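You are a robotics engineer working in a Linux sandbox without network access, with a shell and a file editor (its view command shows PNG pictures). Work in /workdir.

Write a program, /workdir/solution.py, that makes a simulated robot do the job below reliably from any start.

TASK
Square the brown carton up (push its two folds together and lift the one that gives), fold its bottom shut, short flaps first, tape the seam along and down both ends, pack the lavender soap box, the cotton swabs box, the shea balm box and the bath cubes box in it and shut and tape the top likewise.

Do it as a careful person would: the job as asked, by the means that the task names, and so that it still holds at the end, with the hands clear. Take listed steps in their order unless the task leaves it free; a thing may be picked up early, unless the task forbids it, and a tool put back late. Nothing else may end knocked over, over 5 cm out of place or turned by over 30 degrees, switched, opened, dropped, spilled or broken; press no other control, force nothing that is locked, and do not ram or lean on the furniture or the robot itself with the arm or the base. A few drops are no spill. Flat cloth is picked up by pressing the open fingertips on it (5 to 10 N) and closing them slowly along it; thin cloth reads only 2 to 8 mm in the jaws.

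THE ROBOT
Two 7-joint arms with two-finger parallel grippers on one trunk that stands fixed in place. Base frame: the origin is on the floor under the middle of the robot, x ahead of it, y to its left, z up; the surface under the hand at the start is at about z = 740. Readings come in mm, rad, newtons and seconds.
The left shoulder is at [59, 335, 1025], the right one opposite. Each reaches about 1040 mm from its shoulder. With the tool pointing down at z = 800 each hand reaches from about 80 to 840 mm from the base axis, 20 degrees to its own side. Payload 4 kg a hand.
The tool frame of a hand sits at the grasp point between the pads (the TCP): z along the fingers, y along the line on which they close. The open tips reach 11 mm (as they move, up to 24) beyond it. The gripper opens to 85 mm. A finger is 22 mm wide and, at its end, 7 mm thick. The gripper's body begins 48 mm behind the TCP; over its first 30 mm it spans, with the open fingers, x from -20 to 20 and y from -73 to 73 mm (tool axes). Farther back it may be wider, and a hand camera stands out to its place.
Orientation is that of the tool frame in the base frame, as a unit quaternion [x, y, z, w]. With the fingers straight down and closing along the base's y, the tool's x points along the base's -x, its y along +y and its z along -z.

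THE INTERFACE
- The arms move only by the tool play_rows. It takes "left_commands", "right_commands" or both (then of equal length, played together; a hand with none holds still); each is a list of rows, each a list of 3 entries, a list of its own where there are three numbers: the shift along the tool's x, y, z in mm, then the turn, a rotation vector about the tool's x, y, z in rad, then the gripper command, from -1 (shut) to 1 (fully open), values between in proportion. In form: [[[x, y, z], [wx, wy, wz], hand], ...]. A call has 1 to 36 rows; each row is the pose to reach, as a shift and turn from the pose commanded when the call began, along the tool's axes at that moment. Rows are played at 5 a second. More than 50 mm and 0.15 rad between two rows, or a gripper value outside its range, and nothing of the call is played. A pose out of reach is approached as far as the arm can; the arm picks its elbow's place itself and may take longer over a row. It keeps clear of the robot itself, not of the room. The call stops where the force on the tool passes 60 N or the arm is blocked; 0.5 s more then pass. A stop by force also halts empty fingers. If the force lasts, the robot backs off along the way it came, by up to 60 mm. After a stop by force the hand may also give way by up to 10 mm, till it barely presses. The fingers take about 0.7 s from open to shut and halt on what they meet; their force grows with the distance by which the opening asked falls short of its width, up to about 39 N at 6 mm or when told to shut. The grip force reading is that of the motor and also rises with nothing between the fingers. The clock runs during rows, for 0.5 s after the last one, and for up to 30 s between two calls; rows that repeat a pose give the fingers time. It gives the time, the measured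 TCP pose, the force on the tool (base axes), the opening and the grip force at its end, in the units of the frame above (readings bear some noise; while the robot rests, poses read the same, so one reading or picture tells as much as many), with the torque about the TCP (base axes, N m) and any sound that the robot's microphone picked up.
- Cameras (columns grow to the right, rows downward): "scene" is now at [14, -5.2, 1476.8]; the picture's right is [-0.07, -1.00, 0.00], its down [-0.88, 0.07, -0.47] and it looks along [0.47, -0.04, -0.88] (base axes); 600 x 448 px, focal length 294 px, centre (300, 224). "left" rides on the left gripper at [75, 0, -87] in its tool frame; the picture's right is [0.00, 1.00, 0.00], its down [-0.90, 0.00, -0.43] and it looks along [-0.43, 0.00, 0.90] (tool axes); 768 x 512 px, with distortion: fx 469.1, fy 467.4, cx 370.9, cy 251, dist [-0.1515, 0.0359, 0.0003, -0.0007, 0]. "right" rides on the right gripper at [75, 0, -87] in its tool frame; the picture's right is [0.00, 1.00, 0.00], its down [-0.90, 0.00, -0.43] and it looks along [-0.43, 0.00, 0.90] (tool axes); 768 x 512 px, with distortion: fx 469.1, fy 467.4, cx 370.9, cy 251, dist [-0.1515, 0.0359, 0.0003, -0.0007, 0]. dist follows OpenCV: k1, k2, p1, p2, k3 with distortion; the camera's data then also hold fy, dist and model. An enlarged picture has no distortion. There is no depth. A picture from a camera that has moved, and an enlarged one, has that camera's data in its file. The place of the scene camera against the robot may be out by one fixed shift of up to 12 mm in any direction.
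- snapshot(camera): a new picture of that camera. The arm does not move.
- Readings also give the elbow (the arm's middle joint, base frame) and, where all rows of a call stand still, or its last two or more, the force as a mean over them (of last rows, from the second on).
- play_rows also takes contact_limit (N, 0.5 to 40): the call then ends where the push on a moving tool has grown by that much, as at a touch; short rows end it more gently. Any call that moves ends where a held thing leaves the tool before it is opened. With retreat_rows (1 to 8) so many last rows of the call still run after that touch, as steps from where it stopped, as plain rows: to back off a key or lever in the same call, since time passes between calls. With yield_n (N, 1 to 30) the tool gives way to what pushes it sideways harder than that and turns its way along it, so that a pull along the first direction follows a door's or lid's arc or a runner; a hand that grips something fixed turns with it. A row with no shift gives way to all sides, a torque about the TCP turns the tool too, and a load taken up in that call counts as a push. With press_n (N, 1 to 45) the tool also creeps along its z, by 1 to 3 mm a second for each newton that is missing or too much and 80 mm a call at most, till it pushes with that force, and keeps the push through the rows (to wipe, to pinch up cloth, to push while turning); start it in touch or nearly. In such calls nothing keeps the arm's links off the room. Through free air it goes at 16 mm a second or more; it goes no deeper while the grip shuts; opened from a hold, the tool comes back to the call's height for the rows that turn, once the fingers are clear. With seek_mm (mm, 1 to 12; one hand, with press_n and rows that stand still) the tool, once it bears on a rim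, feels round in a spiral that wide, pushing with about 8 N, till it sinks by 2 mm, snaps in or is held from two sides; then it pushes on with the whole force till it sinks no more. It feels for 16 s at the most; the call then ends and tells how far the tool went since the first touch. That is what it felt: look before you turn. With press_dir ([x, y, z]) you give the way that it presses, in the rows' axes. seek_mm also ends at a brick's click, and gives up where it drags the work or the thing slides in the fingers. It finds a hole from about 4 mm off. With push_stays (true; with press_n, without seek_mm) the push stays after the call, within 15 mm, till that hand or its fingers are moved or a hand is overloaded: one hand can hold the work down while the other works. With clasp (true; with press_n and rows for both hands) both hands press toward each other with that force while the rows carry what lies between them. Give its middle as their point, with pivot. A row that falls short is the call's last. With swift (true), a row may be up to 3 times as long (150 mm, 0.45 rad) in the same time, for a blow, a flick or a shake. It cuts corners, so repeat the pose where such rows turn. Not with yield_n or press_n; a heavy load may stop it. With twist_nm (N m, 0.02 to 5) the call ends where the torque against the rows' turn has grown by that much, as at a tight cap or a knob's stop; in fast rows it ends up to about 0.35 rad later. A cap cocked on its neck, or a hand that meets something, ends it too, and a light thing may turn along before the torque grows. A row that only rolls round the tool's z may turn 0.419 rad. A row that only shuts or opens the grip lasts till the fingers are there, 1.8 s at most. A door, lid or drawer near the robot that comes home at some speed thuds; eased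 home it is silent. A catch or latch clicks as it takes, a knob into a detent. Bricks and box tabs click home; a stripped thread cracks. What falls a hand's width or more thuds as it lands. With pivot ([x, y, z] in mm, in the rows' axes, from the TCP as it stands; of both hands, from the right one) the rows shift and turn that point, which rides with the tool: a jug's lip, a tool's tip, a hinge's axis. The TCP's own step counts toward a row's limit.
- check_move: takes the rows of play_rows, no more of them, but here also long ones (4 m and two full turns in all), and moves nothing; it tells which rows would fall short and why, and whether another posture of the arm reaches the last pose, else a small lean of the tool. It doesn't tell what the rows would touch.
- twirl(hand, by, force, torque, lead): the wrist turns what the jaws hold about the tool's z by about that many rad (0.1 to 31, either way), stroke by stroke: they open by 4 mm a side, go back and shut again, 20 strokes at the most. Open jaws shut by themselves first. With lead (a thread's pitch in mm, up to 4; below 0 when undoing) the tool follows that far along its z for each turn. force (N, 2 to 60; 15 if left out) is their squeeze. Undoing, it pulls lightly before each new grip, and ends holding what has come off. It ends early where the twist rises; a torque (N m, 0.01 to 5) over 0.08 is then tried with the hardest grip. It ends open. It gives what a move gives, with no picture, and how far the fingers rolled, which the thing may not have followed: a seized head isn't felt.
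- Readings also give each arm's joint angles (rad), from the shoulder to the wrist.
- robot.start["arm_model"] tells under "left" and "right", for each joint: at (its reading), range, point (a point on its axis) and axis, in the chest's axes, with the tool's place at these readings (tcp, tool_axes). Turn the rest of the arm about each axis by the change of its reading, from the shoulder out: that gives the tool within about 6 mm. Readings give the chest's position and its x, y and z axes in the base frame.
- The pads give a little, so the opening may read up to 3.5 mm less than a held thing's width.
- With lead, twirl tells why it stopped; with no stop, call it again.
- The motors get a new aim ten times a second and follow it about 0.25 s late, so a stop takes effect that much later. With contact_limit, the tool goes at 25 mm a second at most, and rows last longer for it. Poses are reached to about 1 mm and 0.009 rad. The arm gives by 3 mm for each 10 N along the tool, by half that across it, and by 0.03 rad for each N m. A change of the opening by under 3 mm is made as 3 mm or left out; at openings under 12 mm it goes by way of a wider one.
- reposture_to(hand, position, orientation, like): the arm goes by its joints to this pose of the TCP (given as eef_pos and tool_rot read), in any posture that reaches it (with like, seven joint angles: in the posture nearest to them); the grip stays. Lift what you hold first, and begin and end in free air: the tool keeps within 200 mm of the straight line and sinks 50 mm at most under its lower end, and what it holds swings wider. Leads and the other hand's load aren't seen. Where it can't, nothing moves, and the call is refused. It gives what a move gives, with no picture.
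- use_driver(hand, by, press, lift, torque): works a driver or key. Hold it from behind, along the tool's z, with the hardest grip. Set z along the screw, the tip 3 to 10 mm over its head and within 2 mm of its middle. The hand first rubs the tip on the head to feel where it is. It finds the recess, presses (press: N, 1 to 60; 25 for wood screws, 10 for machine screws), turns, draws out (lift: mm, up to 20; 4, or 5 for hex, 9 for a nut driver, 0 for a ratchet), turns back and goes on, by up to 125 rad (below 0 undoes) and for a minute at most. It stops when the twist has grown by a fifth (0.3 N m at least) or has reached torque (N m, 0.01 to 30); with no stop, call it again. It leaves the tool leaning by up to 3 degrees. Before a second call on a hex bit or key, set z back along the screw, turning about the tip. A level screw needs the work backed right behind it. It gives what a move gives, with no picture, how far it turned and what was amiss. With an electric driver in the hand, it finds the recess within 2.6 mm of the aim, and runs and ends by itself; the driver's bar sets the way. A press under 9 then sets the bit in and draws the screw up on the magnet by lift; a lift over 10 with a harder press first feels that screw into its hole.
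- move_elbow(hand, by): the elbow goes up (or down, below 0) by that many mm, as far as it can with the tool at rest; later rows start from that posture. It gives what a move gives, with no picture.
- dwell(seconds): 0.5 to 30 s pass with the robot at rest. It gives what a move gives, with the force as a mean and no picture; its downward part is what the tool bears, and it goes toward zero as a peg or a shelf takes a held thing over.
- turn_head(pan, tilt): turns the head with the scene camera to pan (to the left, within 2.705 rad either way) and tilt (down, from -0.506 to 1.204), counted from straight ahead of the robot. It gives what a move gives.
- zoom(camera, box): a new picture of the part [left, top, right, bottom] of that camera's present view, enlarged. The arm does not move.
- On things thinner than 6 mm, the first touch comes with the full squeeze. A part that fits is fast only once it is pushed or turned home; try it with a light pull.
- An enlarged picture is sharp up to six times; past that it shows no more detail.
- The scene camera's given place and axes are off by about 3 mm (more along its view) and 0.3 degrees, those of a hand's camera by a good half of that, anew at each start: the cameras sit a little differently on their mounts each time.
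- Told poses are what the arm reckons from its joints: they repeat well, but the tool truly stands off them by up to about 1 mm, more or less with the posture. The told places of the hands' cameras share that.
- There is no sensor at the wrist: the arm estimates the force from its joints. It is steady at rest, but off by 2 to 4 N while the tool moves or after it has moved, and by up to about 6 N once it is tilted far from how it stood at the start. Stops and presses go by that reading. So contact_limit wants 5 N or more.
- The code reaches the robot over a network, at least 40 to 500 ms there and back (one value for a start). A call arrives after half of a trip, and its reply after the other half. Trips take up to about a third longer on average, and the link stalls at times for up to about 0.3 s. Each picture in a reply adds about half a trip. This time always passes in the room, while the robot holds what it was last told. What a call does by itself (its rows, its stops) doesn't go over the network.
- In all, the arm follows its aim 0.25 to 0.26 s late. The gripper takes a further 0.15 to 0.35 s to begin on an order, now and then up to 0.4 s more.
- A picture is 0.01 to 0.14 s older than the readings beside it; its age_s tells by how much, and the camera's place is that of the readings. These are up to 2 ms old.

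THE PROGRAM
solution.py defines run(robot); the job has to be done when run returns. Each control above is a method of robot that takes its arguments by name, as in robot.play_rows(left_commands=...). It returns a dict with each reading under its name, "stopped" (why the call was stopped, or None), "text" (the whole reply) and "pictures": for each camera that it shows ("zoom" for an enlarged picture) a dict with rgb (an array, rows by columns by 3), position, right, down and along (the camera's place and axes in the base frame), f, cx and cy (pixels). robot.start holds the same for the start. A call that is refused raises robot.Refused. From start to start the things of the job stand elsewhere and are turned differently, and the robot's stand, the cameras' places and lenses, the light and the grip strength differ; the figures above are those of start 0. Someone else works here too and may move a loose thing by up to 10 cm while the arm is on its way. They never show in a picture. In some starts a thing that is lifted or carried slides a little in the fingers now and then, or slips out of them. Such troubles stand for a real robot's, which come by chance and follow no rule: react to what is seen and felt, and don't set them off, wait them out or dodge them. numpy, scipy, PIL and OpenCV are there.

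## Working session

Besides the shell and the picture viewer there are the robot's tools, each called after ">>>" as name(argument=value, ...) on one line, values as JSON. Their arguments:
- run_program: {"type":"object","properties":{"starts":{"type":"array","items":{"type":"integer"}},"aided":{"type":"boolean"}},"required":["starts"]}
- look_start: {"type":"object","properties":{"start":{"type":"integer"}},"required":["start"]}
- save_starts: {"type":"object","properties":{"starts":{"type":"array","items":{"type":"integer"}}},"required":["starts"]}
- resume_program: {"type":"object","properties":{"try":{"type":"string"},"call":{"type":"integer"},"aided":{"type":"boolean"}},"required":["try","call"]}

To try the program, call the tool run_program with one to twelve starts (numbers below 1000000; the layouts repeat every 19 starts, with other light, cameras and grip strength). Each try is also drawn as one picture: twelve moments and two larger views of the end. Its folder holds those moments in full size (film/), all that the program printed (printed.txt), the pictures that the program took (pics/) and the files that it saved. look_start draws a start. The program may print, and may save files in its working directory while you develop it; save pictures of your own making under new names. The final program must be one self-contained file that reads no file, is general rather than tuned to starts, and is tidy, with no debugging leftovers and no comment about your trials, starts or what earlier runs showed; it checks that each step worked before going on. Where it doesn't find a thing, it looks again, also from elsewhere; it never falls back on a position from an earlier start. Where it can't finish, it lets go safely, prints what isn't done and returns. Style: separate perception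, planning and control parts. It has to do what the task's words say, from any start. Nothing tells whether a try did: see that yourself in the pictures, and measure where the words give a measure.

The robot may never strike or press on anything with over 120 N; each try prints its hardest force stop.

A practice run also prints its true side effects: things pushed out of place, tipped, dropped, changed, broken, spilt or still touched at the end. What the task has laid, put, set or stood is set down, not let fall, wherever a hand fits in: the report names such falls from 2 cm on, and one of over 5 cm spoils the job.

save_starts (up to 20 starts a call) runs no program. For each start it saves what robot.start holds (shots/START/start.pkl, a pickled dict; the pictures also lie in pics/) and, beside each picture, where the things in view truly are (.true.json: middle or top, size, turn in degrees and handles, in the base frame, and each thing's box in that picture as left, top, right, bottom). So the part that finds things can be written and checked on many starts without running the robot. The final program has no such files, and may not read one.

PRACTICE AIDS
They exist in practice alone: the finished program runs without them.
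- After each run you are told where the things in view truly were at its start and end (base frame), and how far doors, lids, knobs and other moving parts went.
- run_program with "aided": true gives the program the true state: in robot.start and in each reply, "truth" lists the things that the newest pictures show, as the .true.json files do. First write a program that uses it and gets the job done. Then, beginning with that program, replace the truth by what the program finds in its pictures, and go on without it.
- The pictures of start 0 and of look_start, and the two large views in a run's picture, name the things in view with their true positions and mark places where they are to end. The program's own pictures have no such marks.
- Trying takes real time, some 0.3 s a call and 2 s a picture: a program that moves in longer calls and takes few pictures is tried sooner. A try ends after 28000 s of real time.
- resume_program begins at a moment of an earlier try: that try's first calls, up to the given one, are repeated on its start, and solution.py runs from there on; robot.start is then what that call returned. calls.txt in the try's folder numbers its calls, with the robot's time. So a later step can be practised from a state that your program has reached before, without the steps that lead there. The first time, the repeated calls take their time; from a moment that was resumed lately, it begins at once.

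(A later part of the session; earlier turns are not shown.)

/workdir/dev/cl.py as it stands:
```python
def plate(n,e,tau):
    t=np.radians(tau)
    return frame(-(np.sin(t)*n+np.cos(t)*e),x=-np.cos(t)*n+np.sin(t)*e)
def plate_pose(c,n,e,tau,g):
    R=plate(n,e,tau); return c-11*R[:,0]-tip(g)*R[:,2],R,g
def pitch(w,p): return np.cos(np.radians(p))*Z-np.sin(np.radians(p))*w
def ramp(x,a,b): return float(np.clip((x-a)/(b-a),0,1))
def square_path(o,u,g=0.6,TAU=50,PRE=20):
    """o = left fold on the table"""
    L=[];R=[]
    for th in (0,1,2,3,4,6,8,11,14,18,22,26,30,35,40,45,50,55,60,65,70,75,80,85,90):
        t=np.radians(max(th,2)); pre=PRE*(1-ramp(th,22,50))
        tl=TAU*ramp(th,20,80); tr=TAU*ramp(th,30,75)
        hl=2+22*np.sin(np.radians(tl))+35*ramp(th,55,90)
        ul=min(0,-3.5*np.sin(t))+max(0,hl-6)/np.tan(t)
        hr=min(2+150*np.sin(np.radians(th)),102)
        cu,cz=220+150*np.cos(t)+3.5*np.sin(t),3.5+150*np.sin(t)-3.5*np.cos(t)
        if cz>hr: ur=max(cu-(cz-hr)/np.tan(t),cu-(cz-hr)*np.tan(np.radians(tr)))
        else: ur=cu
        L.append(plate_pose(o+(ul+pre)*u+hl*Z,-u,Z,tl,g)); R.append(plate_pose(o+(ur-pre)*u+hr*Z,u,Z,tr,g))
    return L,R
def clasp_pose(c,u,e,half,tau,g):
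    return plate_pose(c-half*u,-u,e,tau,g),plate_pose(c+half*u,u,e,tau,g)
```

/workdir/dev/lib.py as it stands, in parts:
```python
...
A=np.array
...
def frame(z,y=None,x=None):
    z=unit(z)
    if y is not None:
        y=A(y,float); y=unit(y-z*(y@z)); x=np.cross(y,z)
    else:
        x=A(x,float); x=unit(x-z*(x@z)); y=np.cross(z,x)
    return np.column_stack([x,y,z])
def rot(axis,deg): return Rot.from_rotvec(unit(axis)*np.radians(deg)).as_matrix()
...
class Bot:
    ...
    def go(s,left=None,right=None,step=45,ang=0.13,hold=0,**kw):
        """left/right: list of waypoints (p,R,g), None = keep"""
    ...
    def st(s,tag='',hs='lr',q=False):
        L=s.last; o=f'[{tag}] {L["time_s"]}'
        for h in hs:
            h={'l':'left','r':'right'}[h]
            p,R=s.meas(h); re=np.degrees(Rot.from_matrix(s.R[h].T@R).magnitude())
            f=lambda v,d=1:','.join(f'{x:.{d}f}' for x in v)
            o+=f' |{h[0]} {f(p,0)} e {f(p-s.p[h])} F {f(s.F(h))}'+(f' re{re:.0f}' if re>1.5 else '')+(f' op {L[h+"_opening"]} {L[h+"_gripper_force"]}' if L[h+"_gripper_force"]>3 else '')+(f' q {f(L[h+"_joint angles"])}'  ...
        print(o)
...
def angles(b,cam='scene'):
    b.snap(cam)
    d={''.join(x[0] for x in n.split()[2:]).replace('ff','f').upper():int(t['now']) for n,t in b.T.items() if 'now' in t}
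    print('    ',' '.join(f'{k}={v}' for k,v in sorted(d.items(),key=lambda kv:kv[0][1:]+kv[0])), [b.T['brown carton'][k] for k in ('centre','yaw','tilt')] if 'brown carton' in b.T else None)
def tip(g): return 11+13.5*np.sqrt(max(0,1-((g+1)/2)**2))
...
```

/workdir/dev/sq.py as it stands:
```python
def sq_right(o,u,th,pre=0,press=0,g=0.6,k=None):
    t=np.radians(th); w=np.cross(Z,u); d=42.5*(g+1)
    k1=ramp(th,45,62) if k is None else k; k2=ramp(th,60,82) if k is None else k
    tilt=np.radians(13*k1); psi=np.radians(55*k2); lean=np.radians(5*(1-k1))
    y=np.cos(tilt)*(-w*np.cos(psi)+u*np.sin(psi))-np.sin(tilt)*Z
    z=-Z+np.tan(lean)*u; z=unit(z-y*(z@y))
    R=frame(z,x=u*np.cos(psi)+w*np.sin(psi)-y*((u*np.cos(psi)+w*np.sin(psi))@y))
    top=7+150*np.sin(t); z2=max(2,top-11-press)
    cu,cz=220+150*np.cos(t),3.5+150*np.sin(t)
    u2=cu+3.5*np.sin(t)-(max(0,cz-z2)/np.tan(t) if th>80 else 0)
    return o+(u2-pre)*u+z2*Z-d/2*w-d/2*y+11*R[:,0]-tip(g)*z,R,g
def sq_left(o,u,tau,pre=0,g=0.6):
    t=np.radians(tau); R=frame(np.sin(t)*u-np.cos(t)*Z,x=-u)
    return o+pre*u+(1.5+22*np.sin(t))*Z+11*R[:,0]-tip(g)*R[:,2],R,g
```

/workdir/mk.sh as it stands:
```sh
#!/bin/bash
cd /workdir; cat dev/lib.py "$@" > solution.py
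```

```bash
cd /workdir; grep -l clasp_pose dev/e*.py; cat dev/e7.py dev/e8.py dev/e9.py | cut -c1-330; cat dev/e5.py | cut -c1-300
```

```text
dev/e9.py
def vee(B,u,th,d=36,press=0,gam=None):
    t=np.radians(th); ga=np.radians(th/2+10 if gam is None else gam)
    zt=-np.cos(ga)*u-np.sin(ga)*Z; n=-np.sin(ga)*u+np.cos(ga)*Z
    z1=3.5+150*np.sin(t); z2=z1-d*np.cos(ga); u2=(3.5+z2*np.cos(t))/np.sin(t)
    T2=B+u2*u+z2*Z
    g=d/42.5-1
    return T2+n*d/2-zt*tip(g)-press*(np.cos(t)*u+np.sin(t)*Z),frame(zt,x=np.cross(Z,u)),g
def run(robot):
    b=Bot(robot); T=truth(robot.start)
    c=A(T['brown carton']['centre']); a=np.radians(T['brown carton']['yaw'])
    u=A([np.cos(a),np.sin(a),0]); w=np.cross(Z,u)
    o=c-110*u; o[2]=740
    RL=frame(-Z,x=-u); RR=frame(-Z,x=u); g=0.5; zt=20
    transit(b,'left',[(o-25*u+Z*220,RL),(o-25*u+Z*20,RL),(o+30*u+Z*20,rot(w,-20)@RL)],g)
    transit(b,'right',[(o+395*u+Z*220,RR),(o+395*u+Z*20,RR),(o+300*u+Z*150,RR)],g); b.st(q=True)
    b.go(left=(o-25*u+Z*40,),right=(o+395*u+Z*40,))
    b.go(left=[(o-25*u+Z*zt,),(o+6*u+Z*zt,)],right=[(o+395*u+Z*zt,),(o+362*u+Z*zt,)],step=5,hold=2); b.st('push')
    L=[];R=[]
    for th in (1,2,3,4,6,8,11,14,18,22,26,30,35,40,45,50,55,60):
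        t=np.radians(th); pre=17*np.clip((45-th)/30,0,1)
        L.append((o+(-11+pre)*u+Z*zt,)); R.append((o+(229+150*np.cos(t)-pre)*u+Z*(zt+150*np.sin(t)),))
    b.go(left=L,right=R,step=4,hold=2); b.st('lift'); angles(b)
    b.go(right=[(b.p['right']+u*50-Z*20,),(b.p['right']+u*70+Z*60,)],step=10); angles(b)
    b.mem.update(u=u,w=w,o=o)
    c=A(b.T['brown carton']['centre']); o=c-110*u; o[2]=740
    th0=b.T['brown carton left wall']['now']
    R=rot(w,-20)@RL; sh=40
    b.go(left=(o+(sh-11)*u+Z*6-R[:,2]*18,R),step=8,hold=2); b.st('shift'); angles(b)
    c=A(b.T['brown carton']['centre']); B=c+110*u; B[2]=743.5
    ws=[vee(B,u,t) for t in np.arange(th0,86,3)]
    p,R,g=ws[0]
    transit(b,'right',[(p-R[:,2]*70,R)]+ws+[vee(B,u,135)],g)
    b.go(right=ws,step=8,hold=2); b.st('85',q=True); angles(b)
    b.go(right=vee(B,u,85,press=4),step=8,hold=2); b.st('press')
    b.go(left=[(b.p['left']-u*15+Z*10,),(b.p['left']-u*90+Z*200,)]); b.st('left off'); angles(b)
    last=85
    for th in (100,115,125,135):
        b.go(right=[vee(B,u,t,press=4) for t in np.linspace(last,th,6)],step=8,hold=2); b.st(th); angles(b)
        if th>110:
            b.go(right=[vee(B,u,t) for t in np.linspace(th,65,20)],step=8,hold=2); b.st('back'); angles(b)
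            b.go(right=[vee(B,u,t,press=4) for t in np.linspace(65,th,20)],step=8,hold=2)
        last=th
        if th>110: break
def run(robot):
    b=Bot(robot)
    a=np.radians(-95); u=A([np.cos(a),np.sin(a),0]); w=np.cross(Z,u)
    o=A([528,-145,740.])-110*u; zt=20
    RL=frame(-Z,x=-u)
    b.go(right=[(o+(229+150*np.cos(t))*u+Z*(zt+150*np.sin(t)),) for t in np.radians(np.arange(58,20,-3))],step=8); angles(b)
    b.go(right=[(b.p['right']+u*40,),(b.p['right']+u*60+Z*80,)],step=15)
    th0=b.T['brown carton left wall']['now']
    R=rot(w,-20)@RL; sh=40
    b.go(left=(o+(sh-11)*u+Z*6-R[:,2]*18,R),step=8,hold=2); b.st('shift'); angles(b)
    c=A(b.T['brown carton']['centre']); B=c+110*u; B[2]=743.5
    ws=[]
    for t in np.arange(th0-5,86,3):
        p,R,g=vee(B,u,t,d=44); ws.append((p-R[:,2]*40*np.clip((th0+15-t)/20,0,1),R,g))
    p,R,g=ws[0]
    transit(b,'right',[(p-R[:,2]*40+Z*20,R)]+ws+[vee(B,u,135)],g)
    b.go(right=ws+[vee(B,u,85,d=44)],step=8,hold=2); b.st('85',q=True); angles(b)
    b.go(right=vee(B,u,85,press=4,d=44),step=8,hold=2); b.st('press')
    b.go(left=[(b.p['left']-u*15+Z*10,),(b.p['left']-u*90+Z*200,)]); b.st('left off'); angles(b)
    last=85
    for th in (100,115,125,135):
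        b.go(right=[vee(B,u,t,press=4,d=44) for t in np.linspace(last,th,6)],step=8,hold=2); b.st(th); angles(b)
        last=th
    b.go(right=[vee(B,u,t,press=np.clip((t-110)/5,-5,4),d=44) for t in np.linspace(th,75,24)],step=8,hold=2); b.st('back'); angles(b)
    b.go(right=(b.p['right']-b.R['right'][:,2]*60,),step=10); angles(b)
def run(robot):
    b=Bot(robot); T=truth(robot.start)
    c=A(T['brown carton']['centre']); a=np.radians(T['brown carton']['yaw'])
    u=A([np.cos(a),np.sin(a),0]); w=np.cross(Z,u)
    o=c-110*u; o[2]=740
    g=0.6; TAU=50; P0=35
    u2=-Y; w2=X; o2=A([480,-65,740.])
    L,R=square_path(o2,u2,g)
    c2=o2+110*u2+Z*78.5
    tipw=[clasp_pose(c2+Z*75,u2,pitch(w2,p),106,TAU,g) for p in (P0,P0-45,P0-90)]
    RL=frame(-Z,x=u); RR=frame(-Z,x=-u); z=tip(g)
    b.go(left=(o+40*u+Z*200,RL,g),right=(o+330*u+Z*200,RR,g)); b.st(q=True)
    b.go(left=(o+40*u+Z*50,),right=(o+330*u+Z*50,))
    b.go(left=(o+40*u+Z*(z+4),),right=(o+330*u+Z*(z+4),),step=8,hold=2); b.st('press')
    b.go(left=(o2+40*u2+Z*(z+4),L[0][1]),right=(o2+330*u2+Z*(z+4),R[0][1]),step=8,hold=2); b.st('slid')
    b.go(left=(b.p['left']+Z*25,),right=(b.p['right']+Z*25,)); angles(b)
    c=A(b.T['brown carton']['centre']); a=np.radians(b.T['brown carton']['yaw'])
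    u=A([np.cos(a),np.sin(a),0]); w=np.cross(Z,u); o=c-110*u; o[2]=740
    L,R=square_path(o,u,g)
    b.go(left=[(L[0][0]-30*u+Z*25,L[0][1]),(L[0][0]-30*u,)],right=[(R[0][0]+30*u+Z*25,R[0][1]),(R[0][0]+30*u,)],step=15)
    b.go(left=L[:16],right=R[:16],step=4,hold=2); b.st('45'); angles(b)
    b.go(left=L[16:],right=R[16:],step=6,ang=0.06,hold=2); b.st('90',q=True); angles(b)
    c=o+110*u+Z*78.5
    l,r=clasp_pose(c,u,pitch(w,P0),112.5,TAU,g)
    b.go(left=l,right=r,step=6,ang=0.06,hold=2); b.st('pitched',q=True); angles(b)
    l,r=clasp_pose(c,u,pitch(w,P0),106,TAU,g)
    b.go(left=l,right=r,step=3,hold=2); b.st('squeezed'); angles(b)
    b.mem.update(c=c,u=u)
    ws=[clasp_pose(c+Z*(126.5*np.sin(t)+78.5*np.cos(t)-78.5+15),u,pitch(w,P0-np.degrees(t)),106,TAU,g) for t in np.radians(np.arange(0,91,6))]
    b.go(left=[x[0] for x in ws],right=[x[1] for x in ws],step=10,ang=0.06,hold=2); b.st('tipped',q=True); angles(b)
    b.go(left=(b.p['left']-Z*15,),right=(b.p['right']-Z*15,),step=3,hold=2); b.st('down'); angles(b)
    b.go(left=(b.p['left']-u*40,),right=(b.p['right']+u*40,),step=3,hold=2); b.st('open'); angles(b)
def run(robot):
    b=Bot(robot)
    s=-X; r0=A([600,-260,0.])
    b.go(right=[(A([450,-300,1050.]),rot(X,60)@b.R['right']),gun_tool(r0+Z*850,*gun_axes(s,20))],step=25,ang=0.08,hold=2); b.st('up',q=True); b.snap('right'); print(b.T.get('red tape gun'))
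    b.go(right=gun_tool(r0+Z*780,*gun_axes(s,20)),hold=3); b.st('near')
    b.go(right=gun_tool(r0+Z*750,*gun_axes(s,20)),contact_limit=8,step=5); b.st('touch')
    b.go(right=(b.p['right']-Z*2,),hold=3); b.st('press')
    cam=b.snap('scene')
    zoom_at(b,[550,-260,800],130,pic=cam)
    for i in range(5):
        b.go(right=(b.p['right']+s*25,),step=5,hold=2); b.st(i); print(b.last['right_torque'])
    print([l for l in b.last['text'].split('\n') if l[:5] not in ('left_','right','chest')])
    zoom_at(b,[550,-260,800],130,pic=cam); print(b.T.get('red tape gun'),[k for k in b.T if 'carton' not in k])
```

View /workdir/runs/027_start0/film.png

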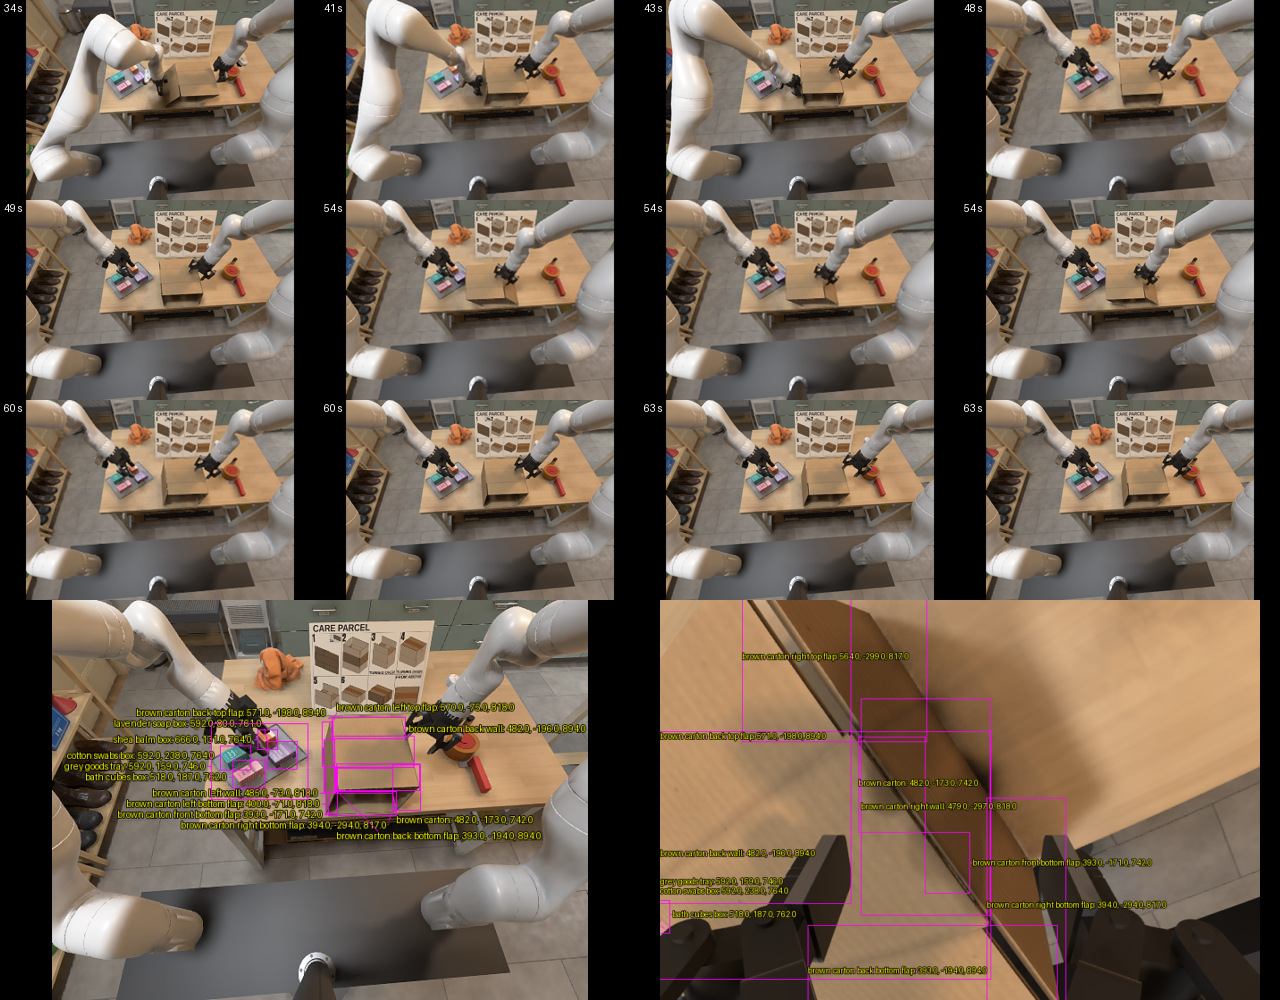

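```bash
cd /workdir; cat > dev/fl.py <<'E'
def fold_pose(H,o,phi,t,g=-1,r=62,off=0):
    f=np.radians(phi); t_=np.radians(t)
    R=frame(-(np.sin(t_)*o+np.cos(t_)*Z),x=o)
    n=np.cos(f)*o+np.sin(f)*Z; d=-np.sin(f)*o+np.cos(f)*Z
    c=H+r*d+(3.5+off)*n+11*R[:,0] if phi<=90-t else H+(r-22)*d+(3.5+off)*n-11*R[:,0]
    return c-tip(g)*R[:,2],R,g
def roll_to(b,h,p,R,g,sign):
    """two waypoints that roll about the vertical by way of sign*90 degrees"""
    return [((b.p[h]+p)/2,rot(Z,90*sign)@b.R[h],g),(p,R,g)]
def centre(b):
    T=b.T
    return {k[13:]:v['centre'] for k,v in T.items() if k.endswith('wall')}
E
cat > dev/e13.py <<'E'
def run(robot):
    b=Bot(robot)
    u=-Y; w=X; o=A([483,-65,740.]); g=0.6; TAU=50; P0=35
    ths=(88,92,96)
    b.go(left=[sq_left(o,u,t) for t in (26,30,30)],right=[sq_right(o,u,t) for t in ths],step=4,ang=.06,hold=2)
    b.go(right=sq_right(o,u,97,press=11),step=2,hold=2)
    b.go(left=[(b.p['left']-u*15+Z*10,),(b.p['left']-u*150+Z*200,)])
    th=144
    b.go(right=[sq_right(o,u,t,press=11-5*ramp(t,105,120)) for t in np.linspace(97,th,12)],step=8,hold=2); angles(b)
    b.go(right=[sq_right(o,u,t,press=6-10*ramp(t,110,90),k=1) for t in np.linspace(th,85,24)],step=8,hold=2)
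    b.go(right=[(b.p['right']+u*30+Z*15,),(b.p['right']+u*100+Z*60,)],step=15); angles(b)
    c=o+110*u+Z*78.5
    l,r=clasp_pose(c,u,pitch(w,P0),150,TAU,g)
    b.go(left=roll_to(b,'left',l[0]+Z*100,frame(-Z,x=u),g,-1),right=roll_to(b,'right',r[0]+Z*100,frame(-Z,x=-u),g,1)); b.st(q=True)
    b.go(left=l,right=r); b.st(q=True)
    l,r=clasp_pose(c,u,pitch(w,P0),118,TAU,g); b.go(left=l,right=r,step=12)
    l,r=clasp_pose(c,u,pitch(w,P0),108,TAU,g); b.go(left=l,right=r,step=3,hold=2); b.st('squeezed'); angles(b)
    ws=[clasp_pose(c+Z*(126.5*np.sin(t)+78.5*np.cos(t)-78.5+10),u,pitch(w,P0-np.degrees(t)),108,TAU,g) for t in np.radians(np.arange(0,91,6))]
    b.go(left=[x[0] for x in ws],right=[x[1] for x in ws],step=10,ang=0.06,hold=2); b.st('tipped',q=True); angles(b)
    b.go(left=(b.p['left']-Z*9,),right=(b.p['right']-Z*9,),step=3,hold=2); b.st('down')
    b.go(left=(b.p['left']-u*40,),right=(b.p['right']+u*40,),step=4,hold=2); b.st('open'); angles(b); print(centre(b))
E
./mk.sh dev/cl.py dev/sq.py dev/fl.py dev/e13.py
```

```text
(no output)
```

>>> resume_program(try="runs/024_start0", call=16, aided=true)

```text
start 0: the program ran to its end; ended at 84 s after 18 calls; force stops 0; side effects: none; picture: runs/028_start0/film.png
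truly, at the start (base frame, mm): brown carton middle [529.0, -145.0, 742.0], turned -95.0 degrees; lavender soap box middle [592.0, 80.0, 761.0], turned 34.0 degrees; brown carton inside top [484.0, -141.0, 818.0], turned -95.0 degrees; cotton swabs box middle [592.0, 238.0, 764.0], turned 34.0 degrees; shea balm box middle [666.0, 131.0, 764.0], turned 34.0 degrees; bath cubes box middle [518.0, 187.0, 762.0], turned 34.0 degrees; grey goods tray middle [592.0, 159.0, 746.0], turned 34.0 degrees; brown carton left wall middle [532.0, -110.0, 748.0], turned to 2.0 degrees (shut 90.0, open 0.0); brown carton back wall middle [515.0, -294.0, 751.0], turned to 178.0 degrees (shut 90.0, open 0.0); brown carton front bottom flap middle [440.0, -136.0, 742.0], turned to 0.0 degrees (shut 90.0, open 0.0); brown carton left bottom flap middle [448.0, -102.0, 748.0], turned to 0.0 degrees (shut 90.0, open 0.0); brown carton back bottom flap middle [426.0, -286.0, 751.0], turned to 0.0 degrees (shut 90.0, open 0.0); brown carton front top flap middle [617.0, -153.0, 742.0], turned to 0.0 degrees (shut 90.0, open 0.0); brown carton left top flap middle [617.0, -118.0, 748.0], turned to 0.0 degrees (shut 90.0, open 0.0); brown carton back top flap middle [603.0, -303.0, 751.0], turned to 0.0 degrees (shut 90.0, open 0.0); carton leaflet middle [877.0, -251.0, 873.0], turned -92.0 degrees
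truly, at the end (base frame, mm): brown carton middle [407.0, -174.0, 866.0], turned -91.0 degrees; lavender soap box middle [592.0, 80.0, 761.0], turned 34.0 degrees; brown carton inside top [484.0, -176.0, 911.0], turned -91.0 degrees; cotton swabs box middle [592.0, 238.0, 764.0], turned 34.0 degrees; bath cubes box middle [518.0, 187.0, 762.0], turned 34.0 degrees; brown carton left wall middle [486.0, -63.0, 866.0], turned to 90.6 degrees (shut 90.0, open 0.0); brown carton right wall middle [482.0, -286.0, 866.0], turned to 90.6 degrees (shut 90.0, open 0.0); brown carton right bottom flap middle [482.0, -286.0, 951.0], turned to -0.0 degrees (shut 90.0, open 0.0); brown carton left bottom flap middle [486.0, -63.0, 951.0], turned to 0.0 degrees (shut 90.0, open 0.0); brown carton left top flap middle [486.0, -63.0, 782.0], turned to -0.0 degrees (shut 90.0, open 0.0); brown carton right top flap middle [482.0, -286.0, 782.0], turned to -0.0 degrees (shut 90.0, open 0.0); brown carton back wall middle [561.0, -175.0, 866.0], turned to 89.4 degrees (shut 90.0, open 0.0); brown carton back bottom flap middle [561.0, -175.0, 955.0], turned to 0.0 degrees (shut 90.0, open 0.0); brown carton front bottom flap middle [407.0, -174.0, 955.0], turned to 0.2 degrees (shut 90.0, open 0.0); brown carton back top flap middle [560.0, -175.0, 778.0], turned to 1.0 degrees (shut 90.0, open 0.0); brown carton front top flap middle [407.0, -174.0, 778.0], turned to 0.6 degrees (shut 90.0, open 0.0)
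truly, parts that move: brown carton left wall turns from 90 (shut) to 0 (open) degrees: 2 at the start, 2 to 135 on the way, 90.6 at the end; brown carton back wall turns from 90 (shut) to 0 (open) degrees: 178 at the start, 45 to 178 on the way, 89.4 at the end; brown carton front bottom flap turns from 90 (shut) to 0 (open) degrees: 0 at the start, 0 to 0.2 on the way, 0.2 at the end; brown carton left bottom flap turns from 90 (shut) to 0 (open) degrees: 0 at the start, 0 to 0 on the way, 0 at the end; brown carton back bottom flap turns from 90 (shut) to 0 (open) degrees: 0 at the start, 0 to 0 on the way, 0 at the end; brown carton front top flap turns from 90 (shut) to 0 (open) degrees: 0 at the start, 0 to 0.7 on the way, 0.6 at the end; brown carton left top flap turns from 90 (shut) to 0 (open) degrees: 0 at the start, 0 to 0 on the way, -0 at the end; brown carton back top flap turns from 90 (shut) to 0 (open) degrees: 0 at the start, 0 to 1 on the way, 1 at the end
state restored 40.6_483.2_-283.8.pkl [  40.6  483.1 -283.7]
     BBF=0 FBF=0 LBF=0 RBF=0 BTF=0 FTF=0 RTF=0 BW=45 LW=135 RW=135 [[484.0, -170.0, 742.0], -91.0, 0]
STOP stopped in row 7 (right hand): the held thing left the tool; the commanded pose is now the measured one
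     BBF=0 FBF=0 LBF=0 RBF=0 BTF=0 FTF=0 LTF=0 RTF=0 BW=93 LW=87 RW=87 [[483.0, -181.0, 742.0], -92.0, 0]
[] 65.1 |l 480,-4,920 e -0.3,-1.1,-1.3 F -1.2,-0.6,-0.2 q 0.4,0.7,-0.5,1.3,0.3,1.2,0.7 |r 480,-346,922 e -0.4,0.3,0.4 F 1.5,-1.0,1.0 q -0.3,0.4,-0.4,1.8,0.2,1.0,1.4
[] 67.7 |l 480,-4,820 e -0.3,-0.8,-1.4 F -1.6,1.2,-0.4 q -0.1,1.0,-0.6,2.3,0.6,-0.7,1.2 |r 481,-346,822 e 0.1,0.4,0.2 F 0.4,-0.9,0.7 q -1.3,1.2,-1.0,2.0,-0.1,0.5,2.6
[squeezed] 71.5 |l 482,-42,820 e 0.7,3.3,-1.9 F -0.8,7.7,-0.8 |r 482,-308,822 e 0.8,-3.2,-0.1 F -0.6,-7.5,0.9
     BBF=0 FBF=0 LBF=0 RBF=0 BTF=0 FTF=0 LTF=0 RTF=0 BW=87 LW=92 RW=92 [[483.0, -178.0, 742.0], -92.0, 0]
[tipped] 79.0 |l 488,-42,877 e 1.7,3.4,-1.3 F -0.2,4.2,0.0 q -0.2,1.5,-1.2,1.2,0.1,1.2,0.7 |r 486,-308,878 e -0.6,-3.2,-0.4 F 0.5,-5.8,-3.4 q -0.6,1.2,-0.5,1.1,-0.3,1.8,1.3
     BBF=0 LBF=0 RBF=0 BTF=0 FTF=0 LTF=0 RTF=0 BW=86 LW=93 RW=93 [[407.0, -178.0, 877.0], -91.0, 91]
[down] 80.8 |l 488,-42,871 e 1.6,2.9,0.9 F -1.4,6.5,5.2 |r 486,-308,870 e 0.0,-3.4,-0.1 F 1.2,-6.2,-1.7
[open] 83.9 |l 486,-5,869 e 0.3,0.1,-1.0 F -0.1,-2.3,-1.2 |r 487,-345,870 e 0.4,-0.3,0.4 F 2.1,0.8,-1.3
     BBF=0 FBF=0 LBF=0 RBF=0 BTF=1 FTF=0 LTF=0 RTF=0 BW=89 LW=90 RW=90 [[407.0, -174.0, 866.0], -91.0, 90]
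{'left wall': [486.0, -63.0, 866.0], 'right wall': [482.0, -286.0, 866.0], 'back wall': [561.0, -175.0, 866.0]}
```

```bash
cd /workdir; tail -3 runs/028_start0/calls.txt; cat > dev/e14.py <<'E'
def run(robot):
    b=Bot(robot)
    u=rot(Z,-1)@-Y; w=np.cross(Z,u); C=A([484,-174.5,913.])
    fp=lambda s,phi,**k: fold_pose(C+s*110*u,s*u,phi,5,**k)
    l=fp(-1,0,off=25); r=fp(1,0,off=25)
    b.go(left=(C-190*u+Z*130,frame(-Z,x=u)),right=(C+190*u+Z*130,frame(-Z,x=-u)))
    b.go(left=roll_to(b,'left',l[0]+Z*40-u*20,l[1],-1,1),right=roll_to(b,'right',r[0]+Z*40+u*20,r[1],-1,-1)); b.st(q=True)
    b.go(left=l,right=r)
    last=0
    for pk in (90,140):
        ph=np.arange(last,pk+1,5)
        b.go(left=[fp(-1,f) for f in ph],right=[fp(1,f) for f in ph],step=8,hold=2); b.st(pk); angles(b)
        ph=np.arange(pk,pk-66,-5)
        b.go(left=[fp(-1,f) for f in ph],right=[fp(1,f) for f in ph],step=8,hold=2); angles(b)
        last=pk-65
    b.go(left=(b.p['left']+Z*100-u*60,),right=(b.p['right']+Z*100+u*60,)); angles(b); print(centre(b))
E
./mk.sh dev/cl.py dev/sq.py dev/fl.py dev/e14.py
```

```text
32 80.8 s play_rows
33 83.9 s play_rows
34 84.0 s snapshot
```

>>> resume_program(try="runs/028_start0", call=34, aided=true)

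```text
start 0: the program ran to its end; ended at 115 s after 13 calls; force stops 0; side effects: none; picture: runs/029_start0/film.png
truly, at the start (base frame, mm): brown carton middle [529.0, -145.0, 742.0], turned -95.0 degrees; lavender soap box middle [592.0, 80.0, 761.0], turned 34.0 degrees; brown carton inside top [484.0, -141.0, 818.0], turned -95.0 degrees; cotton swabs box middle [592.0, 238.0, 764.0], turned 34.0 degrees; shea balm box middle [666.0, 131.0, 764.0], turned 34.0 degrees; bath cubes box middle [518.0, 187.0, 762.0], turned 34.0 degrees; grey goods tray middle [592.0, 159.0, 746.0], turned 34.0 degrees; brown carton left wall middle [532.0, -110.0, 748.0], turned to 2.0 degrees (shut 90.0, open 0.0); brown carton back wall middle [515.0, -294.0, 751.0], turned to 178.0 degrees (shut 90.0, open 0.0); brown carton front bottom flap middle [440.0, -136.0, 742.0], turned to 0.0 degrees (shut 90.0, open 0.0); brown carton left bottom flap middle [448.0, -102.0, 748.0], turned to 0.0 degrees (shut 90.0, open 0.0); brown carton back bottom flap middle [426.0, -286.0, 751.0], turned to 0.0 degrees (shut 90.0, open 0.0); brown carton front top flap middle [617.0, -153.0, 742.0], turned to 0.0 degrees (shut 90.0, open 0.0); brown carton left top flap middle [617.0, -118.0, 748.0], turned to 0.0 degrees (shut 90.0, open 0.0); brown carton back top flap middle [603.0, -303.0, 751.0], turned to 0.0 degrees (shut 90.0, open 0.0); carton leaflet middle [877.0, -251.0, 873.0], turned -92.0 degrees
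truly, at the end (base frame, mm): brown carton middle [407.0, -171.0, 866.0], turned -91.0 degrees; lavender soap box middle [592.0, 80.0, 761.0], turned 34.0 degrees; brown carton inside top [483.0, -173.0, 911.0], turned -91.0 degrees; cotton swabs box middle [592.0, 238.0, 764.0], turned 34.0 degrees; shea balm box middle [666.0, 131.0, 764.0], turned 34.0 degrees; bath cubes box middle [518.0, 187.0, 762.0], turned 34.0 degrees; brown carton left bottom flap middle [485.0, -99.0, 925.0], turned to 71.5 degrees (shut 90.0, open 0.0); brown carton right bottom flap middle [482.0, -251.0, 926.0], turned to 70.9 degrees (shut 90.0, open 0.0); brown carton back bottom flap middle [560.0, -178.0, 955.0], turned to 0.0 degrees (shut 90.0, open 0.0); brown carton front bottom flap middle [407.0, -171.0, 955.0], turned to 0.2 degrees (shut 90.0, open 0.0); brown carton left wall middle [486.0, -63.0, 866.0], turned to 88.6 degrees (shut 90.0, open 0.0); brown carton right wall middle [481.0, -287.0, 866.0], turned to 88.6 degrees (shut 90.0, open 0.0); brown carton back wall middle [560.0, -178.0, 866.0], turned to 91.4 degrees (shut 90.0, open 0.0); brown carton left top flap middle [486.0, -63.0, 782.0], turned to -0.0 degrees (shut 90.0, open 0.0); brown carton right top flap middle [481.0, -287.0, 782.0], turned to -0.0 degrees (shut 90.0, open 0.0); brown carton front top flap middle [408.0, -171.0, 778.0], turned to 1.3 degrees (shut 90.0, open 0.0)
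truly, parts that move: brown carton left wall turns from 90 (shut) to 0 (open) degrees: 2 at the start, 2 to 135 on the way, 88.6 at the end; brown carton back wall turns from 90 (shut) to 0 (open) degrees: 178 at the start, 45 to 178 on the way, 91.4 at the end; brown carton front bottom flap turns from 90 (shut) to 0 (open) degrees: 0 at the start, 0 to 0.2 on the way, 0.2 at the end; brown carton left bottom flap turns from 90 (shut) to 0 (open) degrees: 0 at the start, 0 to 132.9 on the way, 71.5 at the end; brown carton back bottom flap turns from 90 (shut) to 0 (open) degrees: 0 at the start, 0 to 0 on the way, 0 at the end; brown carton front top flap turns from 90 (shut) to 0 (open) degrees: 0 at the start, 0 to 1.3 on the way, 1.3 at the end; brown carton left top flap turns from 90 (shut) to 0 (open) degrees: 0 at the start, 0 to 0 on the way, -0 at the end; brown carton back top flap turns from 90 (shut) to 0 (open) degrees: 0 at the start, 0 to 1 on the way, 0.4 at the end
state restored 83.9_486.5_-345.0.pkl [  84.   486.4 -345.1]
[] 92.7 |l 487,-4,1038 e -0.1,-0.7,-0.9 F -1.7,-0.8,-1.5 op 0.0 31.2 q 0.4,0.6,-0.3,1.2,0.1,1.4,-2.3 |r 481,-346,1038 e 0.1,-0.2,-0.1 F 1.0,-0.5,0.0 op 0.0 31.0 q -0.1,0.3,0.0,1.5,-0.1,1.3,-1.5
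[90] 99.2 |l 486,-113,943 e 0.4,0.0,0.7 F -0.4,1.5,3.9 op 0.0 28.8 |r 483,-236,943 e 0.1,-0.0,1.2 F 0.4,-2.8,5.7 op 0.0 29.2
     BBF=0 FBF=0 LBF=86 RBF=85 FTF=1 LTF=0 RTF=0 BW=91 LW=88 RW=88 [[407.0, -172.0, 866.0], -91.0, 90]
     BBF=0 FBF=0 LBF=44 RBF=44 FTF=1 LTF=0 RTF=0 BW=91 LW=88 RW=88 [[407.0, -172.0, 866.0], -91.0, 90]
[140] 109.3 |l 485,-104,911 e -0.2,-2.2,0.9 F -0.7,-3.4,2.9 op 0.0 28.7 |r 482,-245,911 e -0.5,2.1,1.3 F 1.9,2.3,2.6 op 0.0 28.7
     BBF=0 FBF=0 LBF=132 RBF=131 BTF=0 LTF=0 RTF=0 BW=91 LW=88 RW=88 [[406.0, -171.0, 866.0], -91.0, 90]
     BBF=0 FBF=0 LBF=74 RBF=73 FTF=1 LTF=0 RTF=0 BW=91 LW=88 RW=88 [[407.0, -171.0, 866.0], -91.0, 90]
     BBF=0 FBF=0 LBF=71 RBF=70 FTF=1 LTF=0 RTF=0 BW=91 LW=88 RW=88 [[407.0, -171.0, 866.0], -91.0, 90]
{'left wall': [486.0, -63.0, 866.0], 'right wall': [481.0, -287.0, 866.0], 'back wall': [560.0, -178.0, 866.0]}
```

```bash
cd /workdir; tail -1 runs/029_start0/calls.txt; cat > dev/e15.py <<'E'
def run(robot):
    b=Bot(robot)
    u=rot(Z,-1)@-Y; w=np.cross(Z,u); C=A([483.5,-174.5,917.])
    P=C-76.5*w+Z*58; R=frame(-Z,x=u)
    b.go(left=(A([480,80,1080.]),),right=[(P+Z*70,R,-0.2)])
    b.go(right=(P,),step=15); b.go(right=(P,None,-1),hold=4); b.st('pinch')
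    C2=A([483,-150,917.])
    b.go(right=[(C+(C2-C)*a/91+rot(Z,a)@(P-C)+Z*1,rot(Z,a)@R) for a in np.linspace(0,91,20)],step=12,hold=2); b.st('yawed',q=True)
    b.go(right=(b.p['right'],None,-0.2),hold=3); b.go(right=(b.p['right']+Z*60,)); angles(b); print(centre(b))
    C=C2; u=X; w=Y
    fp=lambda s,phi,**k: fold_pose(C+s*75*w,s*w,phi,22,g=0,**k)
    l=fp(1,0,off=20); r=fp(-1,0,off=20)
    b.go(left=[(l[0]+Z*60,l[1],l[2]),l],right=[(r[0]+Z*60,r[1],r[2]),r]); b.st(q=True)
    last=0
    for pk in (30,50,70,92):
        ph=np.linspace(last,pk,6); last=pk
        b.go(left=[fp(1,f) for f in ph],right=[fp(-1,f) for f in ph],step=8,hold=2); b.st(pk); angles(b)
    ph=np.linspace(92,25,12)
    b.go(left=[fp(1,f) for f in ph],right=[fp(-1,f) for f in ph],step=8,hold=2)
    b.go(left=(b.p['left']+Z*60+w*80,),right=(b.p['right']+Z*60-w*80,)); angles(b); print(centre(b))
E
./mk.sh dev/cl.py dev/sq.py dev/fl.py dev/e15.py
```

```text
47 115.1 s snapshot
```

>>> resume_program(try="runs/029_start0", call=47, aided=true)

```text
start 0: the program ran to its end; ended at 150 s after 19 calls; force stops 0; side effects: none; picture: runs/030_start0/film.png
truly, at the start (base frame, mm): brown carton middle [529.0, -145.0, 742.0], turned -95.0 degrees; lavender soap box middle [592.0, 80.0, 761.0], turned 34.0 degrees; brown carton inside top [484.0, -141.0, 818.0], turned -95.0 degrees; cotton swabs box middle [592.0, 238.0, 764.0], turned 34.0 degrees; shea balm box middle [666.0, 131.0, 764.0], turned 34.0 degrees; bath cubes box middle [518.0, 187.0, 762.0], turned 34.0 degrees; grey goods tray middle [592.0, 159.0, 746.0], turned 34.0 degrees; brown carton left wall middle [532.0, -110.0, 748.0], turned to 2.0 degrees (shut 90.0, open 0.0); brown carton back wall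 middle [515.0, -294.0, 751.0], turned to 178.0 degrees (shut 90.0, open 0.0); brown carton front bottom flap middle [440.0, -136.0, 742.0], turned to 0.0 degrees (shut 90.0, open 0.0); brown carton left bottom flap middle [448.0, -102.0, 748.0], turned to 0.0 degrees (shut 90.0, open 0.0); brown carton back bottom flap middle [426.0, -286.0, 751.0], turned to 0.0 degrees (shut 90.0, open 0.0); brown carton front top flap middle [617.0, -153.0, 742.0], turned to 0.0 degrees (shut 90.0, open 0.0); brown carton left top flap middle [617.0, -118.0, 748.0], turned to 0.0 degrees (shut 90.0, open 0.0); brown carton back top flap middle [603.0, -303.0, 751.0], turned to 0.0 degrees (shut 90.0, open 0.0); carton leaflet middle [877.0, -251.0, 873.0], turned -92.0 degrees
truly, at the end (base frame, mm): brown carton middle [506.0, -254.0, 866.0], turned 3.0 degrees; lavender soap box middle [592.0, 80.0, 761.0], turned 34.0 degrees; brown carton inside top [502.0, -177.0, 911.0], turned 3.0 degrees; cotton swabs box middle [592.0, 238.0, 764.0], turned 34.0 degrees; shea balm box middle [666.0, 131.0, 764.0], turned 34.0 degrees; bath cubes box middle [518.0, 187.0, 762.0], turned 34.0 degrees; brown carton front bottom flap middle [506.0, -253.0, 955.0], turned to 1.2 degrees (shut 90.0, open 0.0); brown carton back bottom flap middle [498.0, -101.0, 955.0], turned to 1.1 degrees (shut 90.0, open 0.0); brown carton back wall middle [498.0, -100.0, 866.0], turned to 89.7 degrees (shut 90.0, open 0.0); brown carton left bottom flap middle [426.0, -180.0, 926.0], turned to 71.2 degrees (shut 90.0, open 0.0); brown carton right bottom flap middle [578.0, -174.0, 926.0], turned to 70.6 degrees (shut 90.0, open 0.0); brown carton left wall middle [390.0, -182.0, 866.0], turned to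 90.3 degrees (shut 90.0, open 0.0); brown carton right wall middle [614.0, -172.0, 866.0], turned to 90.3 degrees (shut 90.0, open 0.0); brown carton front top flap middle [506.0, -252.0, 778.0], turned to 2.4 degrees (shut 90.0, open 0.0); brown carton back top flap middle [498.0, -100.0, 778.0], turned to -0.7 degrees (shut 90.0, open 0.0); brown carton left top flap middle [390.0, -182.0, 782.0], turned to -0.0 degrees (shut 90.0, open 0.0)
truly, parts that move: brown carton left wall turns from 90 (shut) to 0 (open) degrees: 2 at the start, 2 to 90.6 on the way, 90.3 at the end; brown carton back wall turns from 90 (shut) to 0 (open) degrees: 178 at the start, 89.4 to 178 on the way, 89.7 at the end; brown carton front bottom flap turns from 90 (shut) to 0 (open) degrees: 0 at the start, -0.3 to 9 on the way, 1.2 at the end; brown carton left bottom flap turns from 90 (shut) to 0 (open) degrees: 0 at the start, 0 to 132.9 on the way, 71.2 at the end; brown carton back bottom flap turns from 90 (shut) to 0 (open) degrees: 0 at the start, 0 to 8.9 on the way, 1.1 at the end; brown carton front top flap turns from 90 (shut) to 0 (open) degrees: 0 at the start, 0 to 6.5 on the way, 2.4 at the end; brown carton left top flap turns from 90 (shut) to 0 (open) degrees: 0 at the start, 0 to 0 on the way, -0 at the end; brown carton back top flap turns from 90 (shut) to 0 (open) degrees: 0 at the start, -0.8 to 1 on the way, -0.7 at the end
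state restored 115.0_486.8_-299.1.pkl [ 115.1  486.8 -298.9]
[pinch] 121.4 |l 481,79,1078 e 0.7,-0.8,-1.6 F -1.5,0.3,-1.1 op 0.0 31.8 |r 407,-174,974 e 0.3,-0.8,-0.5 F 0.3,-1.8,0.1 op 3.5 34.5
[yawed] 127.2 |l 481,79,1078 e 0.8,-0.9,-1.6 F -1.5,0.3,-1.1 op 0.0 31.7 q 0.3,0.4,-0.4,1.2,0.1,1.5,-2.2 |r 483,-226,976 e 0.1,0.2,0.2 F 1.0,-0.8,0.0 op 3.5 34.7 q -0.0,0.4,-0.4,1.6,0.2,1.1,-0.4
     BBF=0 FBF=0 LBF=71 RBF=70 FTF=1 LTF=0 RTF=0 BW=92 LW=87 RW=87 [[480.0, -228.0, 866.0], 0.0, 90]
{'left wall': [372.0, -151.0, 866.0], 'right wall': [595.0, -152.0, 866.0], 'back wall': [487.0, -75.0, 866.0]}
[] 134.7 |l 484,-33,995 e 1.0,-0.1,-0.5 F -0.9,-0.4,-1.3 q 0.3,0.5,-0.4,1.4,-0.1,1.0,-2.1 |r 483,-267,996 e -0.1,-0.2,-0.4 F 1.5,-1.0,-0.8 q -0.2,0.4,-0.1,1.7,-0.4,1.2,-1.3
[30] 137.8 |l 485,-67,994 e 1.8,17.4,5.0 F -10.9,35.0,14.4 re2 op 44.1 9.1 |r 486,-239,995 e 3.2,-23.3,5.8 F 0.2,-33.8,13.3 re2 op 43.0 5.7
     BBF=8 FBF=9 LBF=72 RBF=71 BTF=0 FTF=2 LTF=0 BW=90 LW=89 RW=89 [[484.0, -230.0, 866.0], -1.0, 90]
STOP stopped in row 8 (right hand): the arm was blocked; the commanded pose is now the measured one
[50] 140.5 |l 486,-85,992 e 0.0,0.0,0.0 F -0.7,5.8,2.2 |r 491,-260,985 e 0.0,0.0,0.0 F 0.9,-3.7,0.5
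     BBF=8 FBF=7 LBF=72 RBF=72 BTF=0 FTF=6 RTF=0 BW=90 LW=89 RW=89 [[487.0, -249.0, 866.0], -1.0, 90]
STOP stopped in row 10 (right hand): the arm was blocked; the commanded pose is now the measured one
[70] 143.2 |l 490,-82,991 e 0.0,0.0,0.0 F -0.6,2.4,0.9 |r 490,-258,982 e 0.0,0.0,0.0 F 1.3,-5.5,0.5
     BBF=8 FBF=7 LBF=71 RBF=71 BTF=0 FTF=2 LTF=0 BW=90 LW=89 RW=89 [[495.0, -247.0, 867.0], 0.0, 90]
STOP stopped in row 10 (right hand): the arm was blocked; the commanded pose is now the measured one
[92] 146.0 |l 492,-86,986 e 0.0,0.0,0.0 F 0.5,3.5,-0.6 |r 495,-265,974 e 0.0,0.0,0.0 F 0.2,-6.9,-0.7
     BBF=8 FBF=6 LBF=71 RBF=71 BTF=0 FTF=1 LTF=0 BW=90 LW=89 RW=89 [[498.0, -250.0, 867.0], 1.0, 89]
STOP stopped in row 10 (right hand): the arm was blocked; the commanded pose is now the measured one
     BBF=1 FBF=1 LBF=71 RBF=70 BTF=0 FTF=2 LTF=0 BW=89 LW=90 RW=90 [[506.0, -254.0, 866.0], 3.0, 90]
{'back wall': [498.0, -100.0, 866.0], 'left wall': [390.0, -182.0, 866.0], 'right wall': [614.0, -172.0, 866.0]}
```

```bash
cd /workdir
sed -n 47,57p runs/030_start0/calls.txt; cat > dev/e16.py <<'E'
def run(robot):
    b=Bot(robot)
    C=A([483.5,-151.5,917.]); u=X; w=Y
    fp=lambda s,phi,**k: fold_pose(C+s*75*w,s*w,phi,42,g=0,**k)
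    H=C+w*35+Z*tip(1); RH=frame(-Z,x=w)
    r=fp(-1,0,off=20)
    b.go(left=[(H+Z*130+w*100,RH,1)],right=[(r[0]+Z*60,r[1],r[2]),r]); b.st(q=True)
    b.go(left=[(H+Z*130,),(H+Z*40,)]); b.go(left=(H-Z*10,),step=8,hold=2); b.st('hold'); angles(b)
    last=0
    for pk in (20,45,92):
        ph=np.linspace(last,pk,6); last=pk
        b.go(right=[fp(-1,f) for f in ph],step=8,hold=2); b.st(pk); angles(b)
        if b.last['stopped']: return
    b.go(left=(H+Z*110,),step=20); angles(b)
    l=fp(1,0,off=20)
    b.go(left=[(l[0]+Z*60,l[1],l[2]),l])
    b.go(left=[fp(1,f) for f in np.linspace(0,92,14)],step=8,hold=2); b.st('both'); angles(b)
    ph=np.linspace(92,25,12)
    b.go(left=[fp(1,f) for f in ph],right=[fp(-1,f) for f in ph],step=8,hold=2)
    b.go(left=(b.p['left']+Z*60+w*80,),right=(b.p['right']+Z*60-w*80,)); angles(b); print(centre(b))
E
./mk.sh dev/cl.py dev/sq.py dev/fl.py dev/e16.py
```

```text
47 115.1 s snapshot
48 117.4 s play_rows
49 119.1 s play_rows
50 121.4 s play_rows
51 127.2 s play_rows
52 129.0 s play_rows
53 130.0 s play_rows
54 130.2 s snapshot
55 134.7 s play_rows
56 137.8 s play_rows
57 137.9 s snapshot
```

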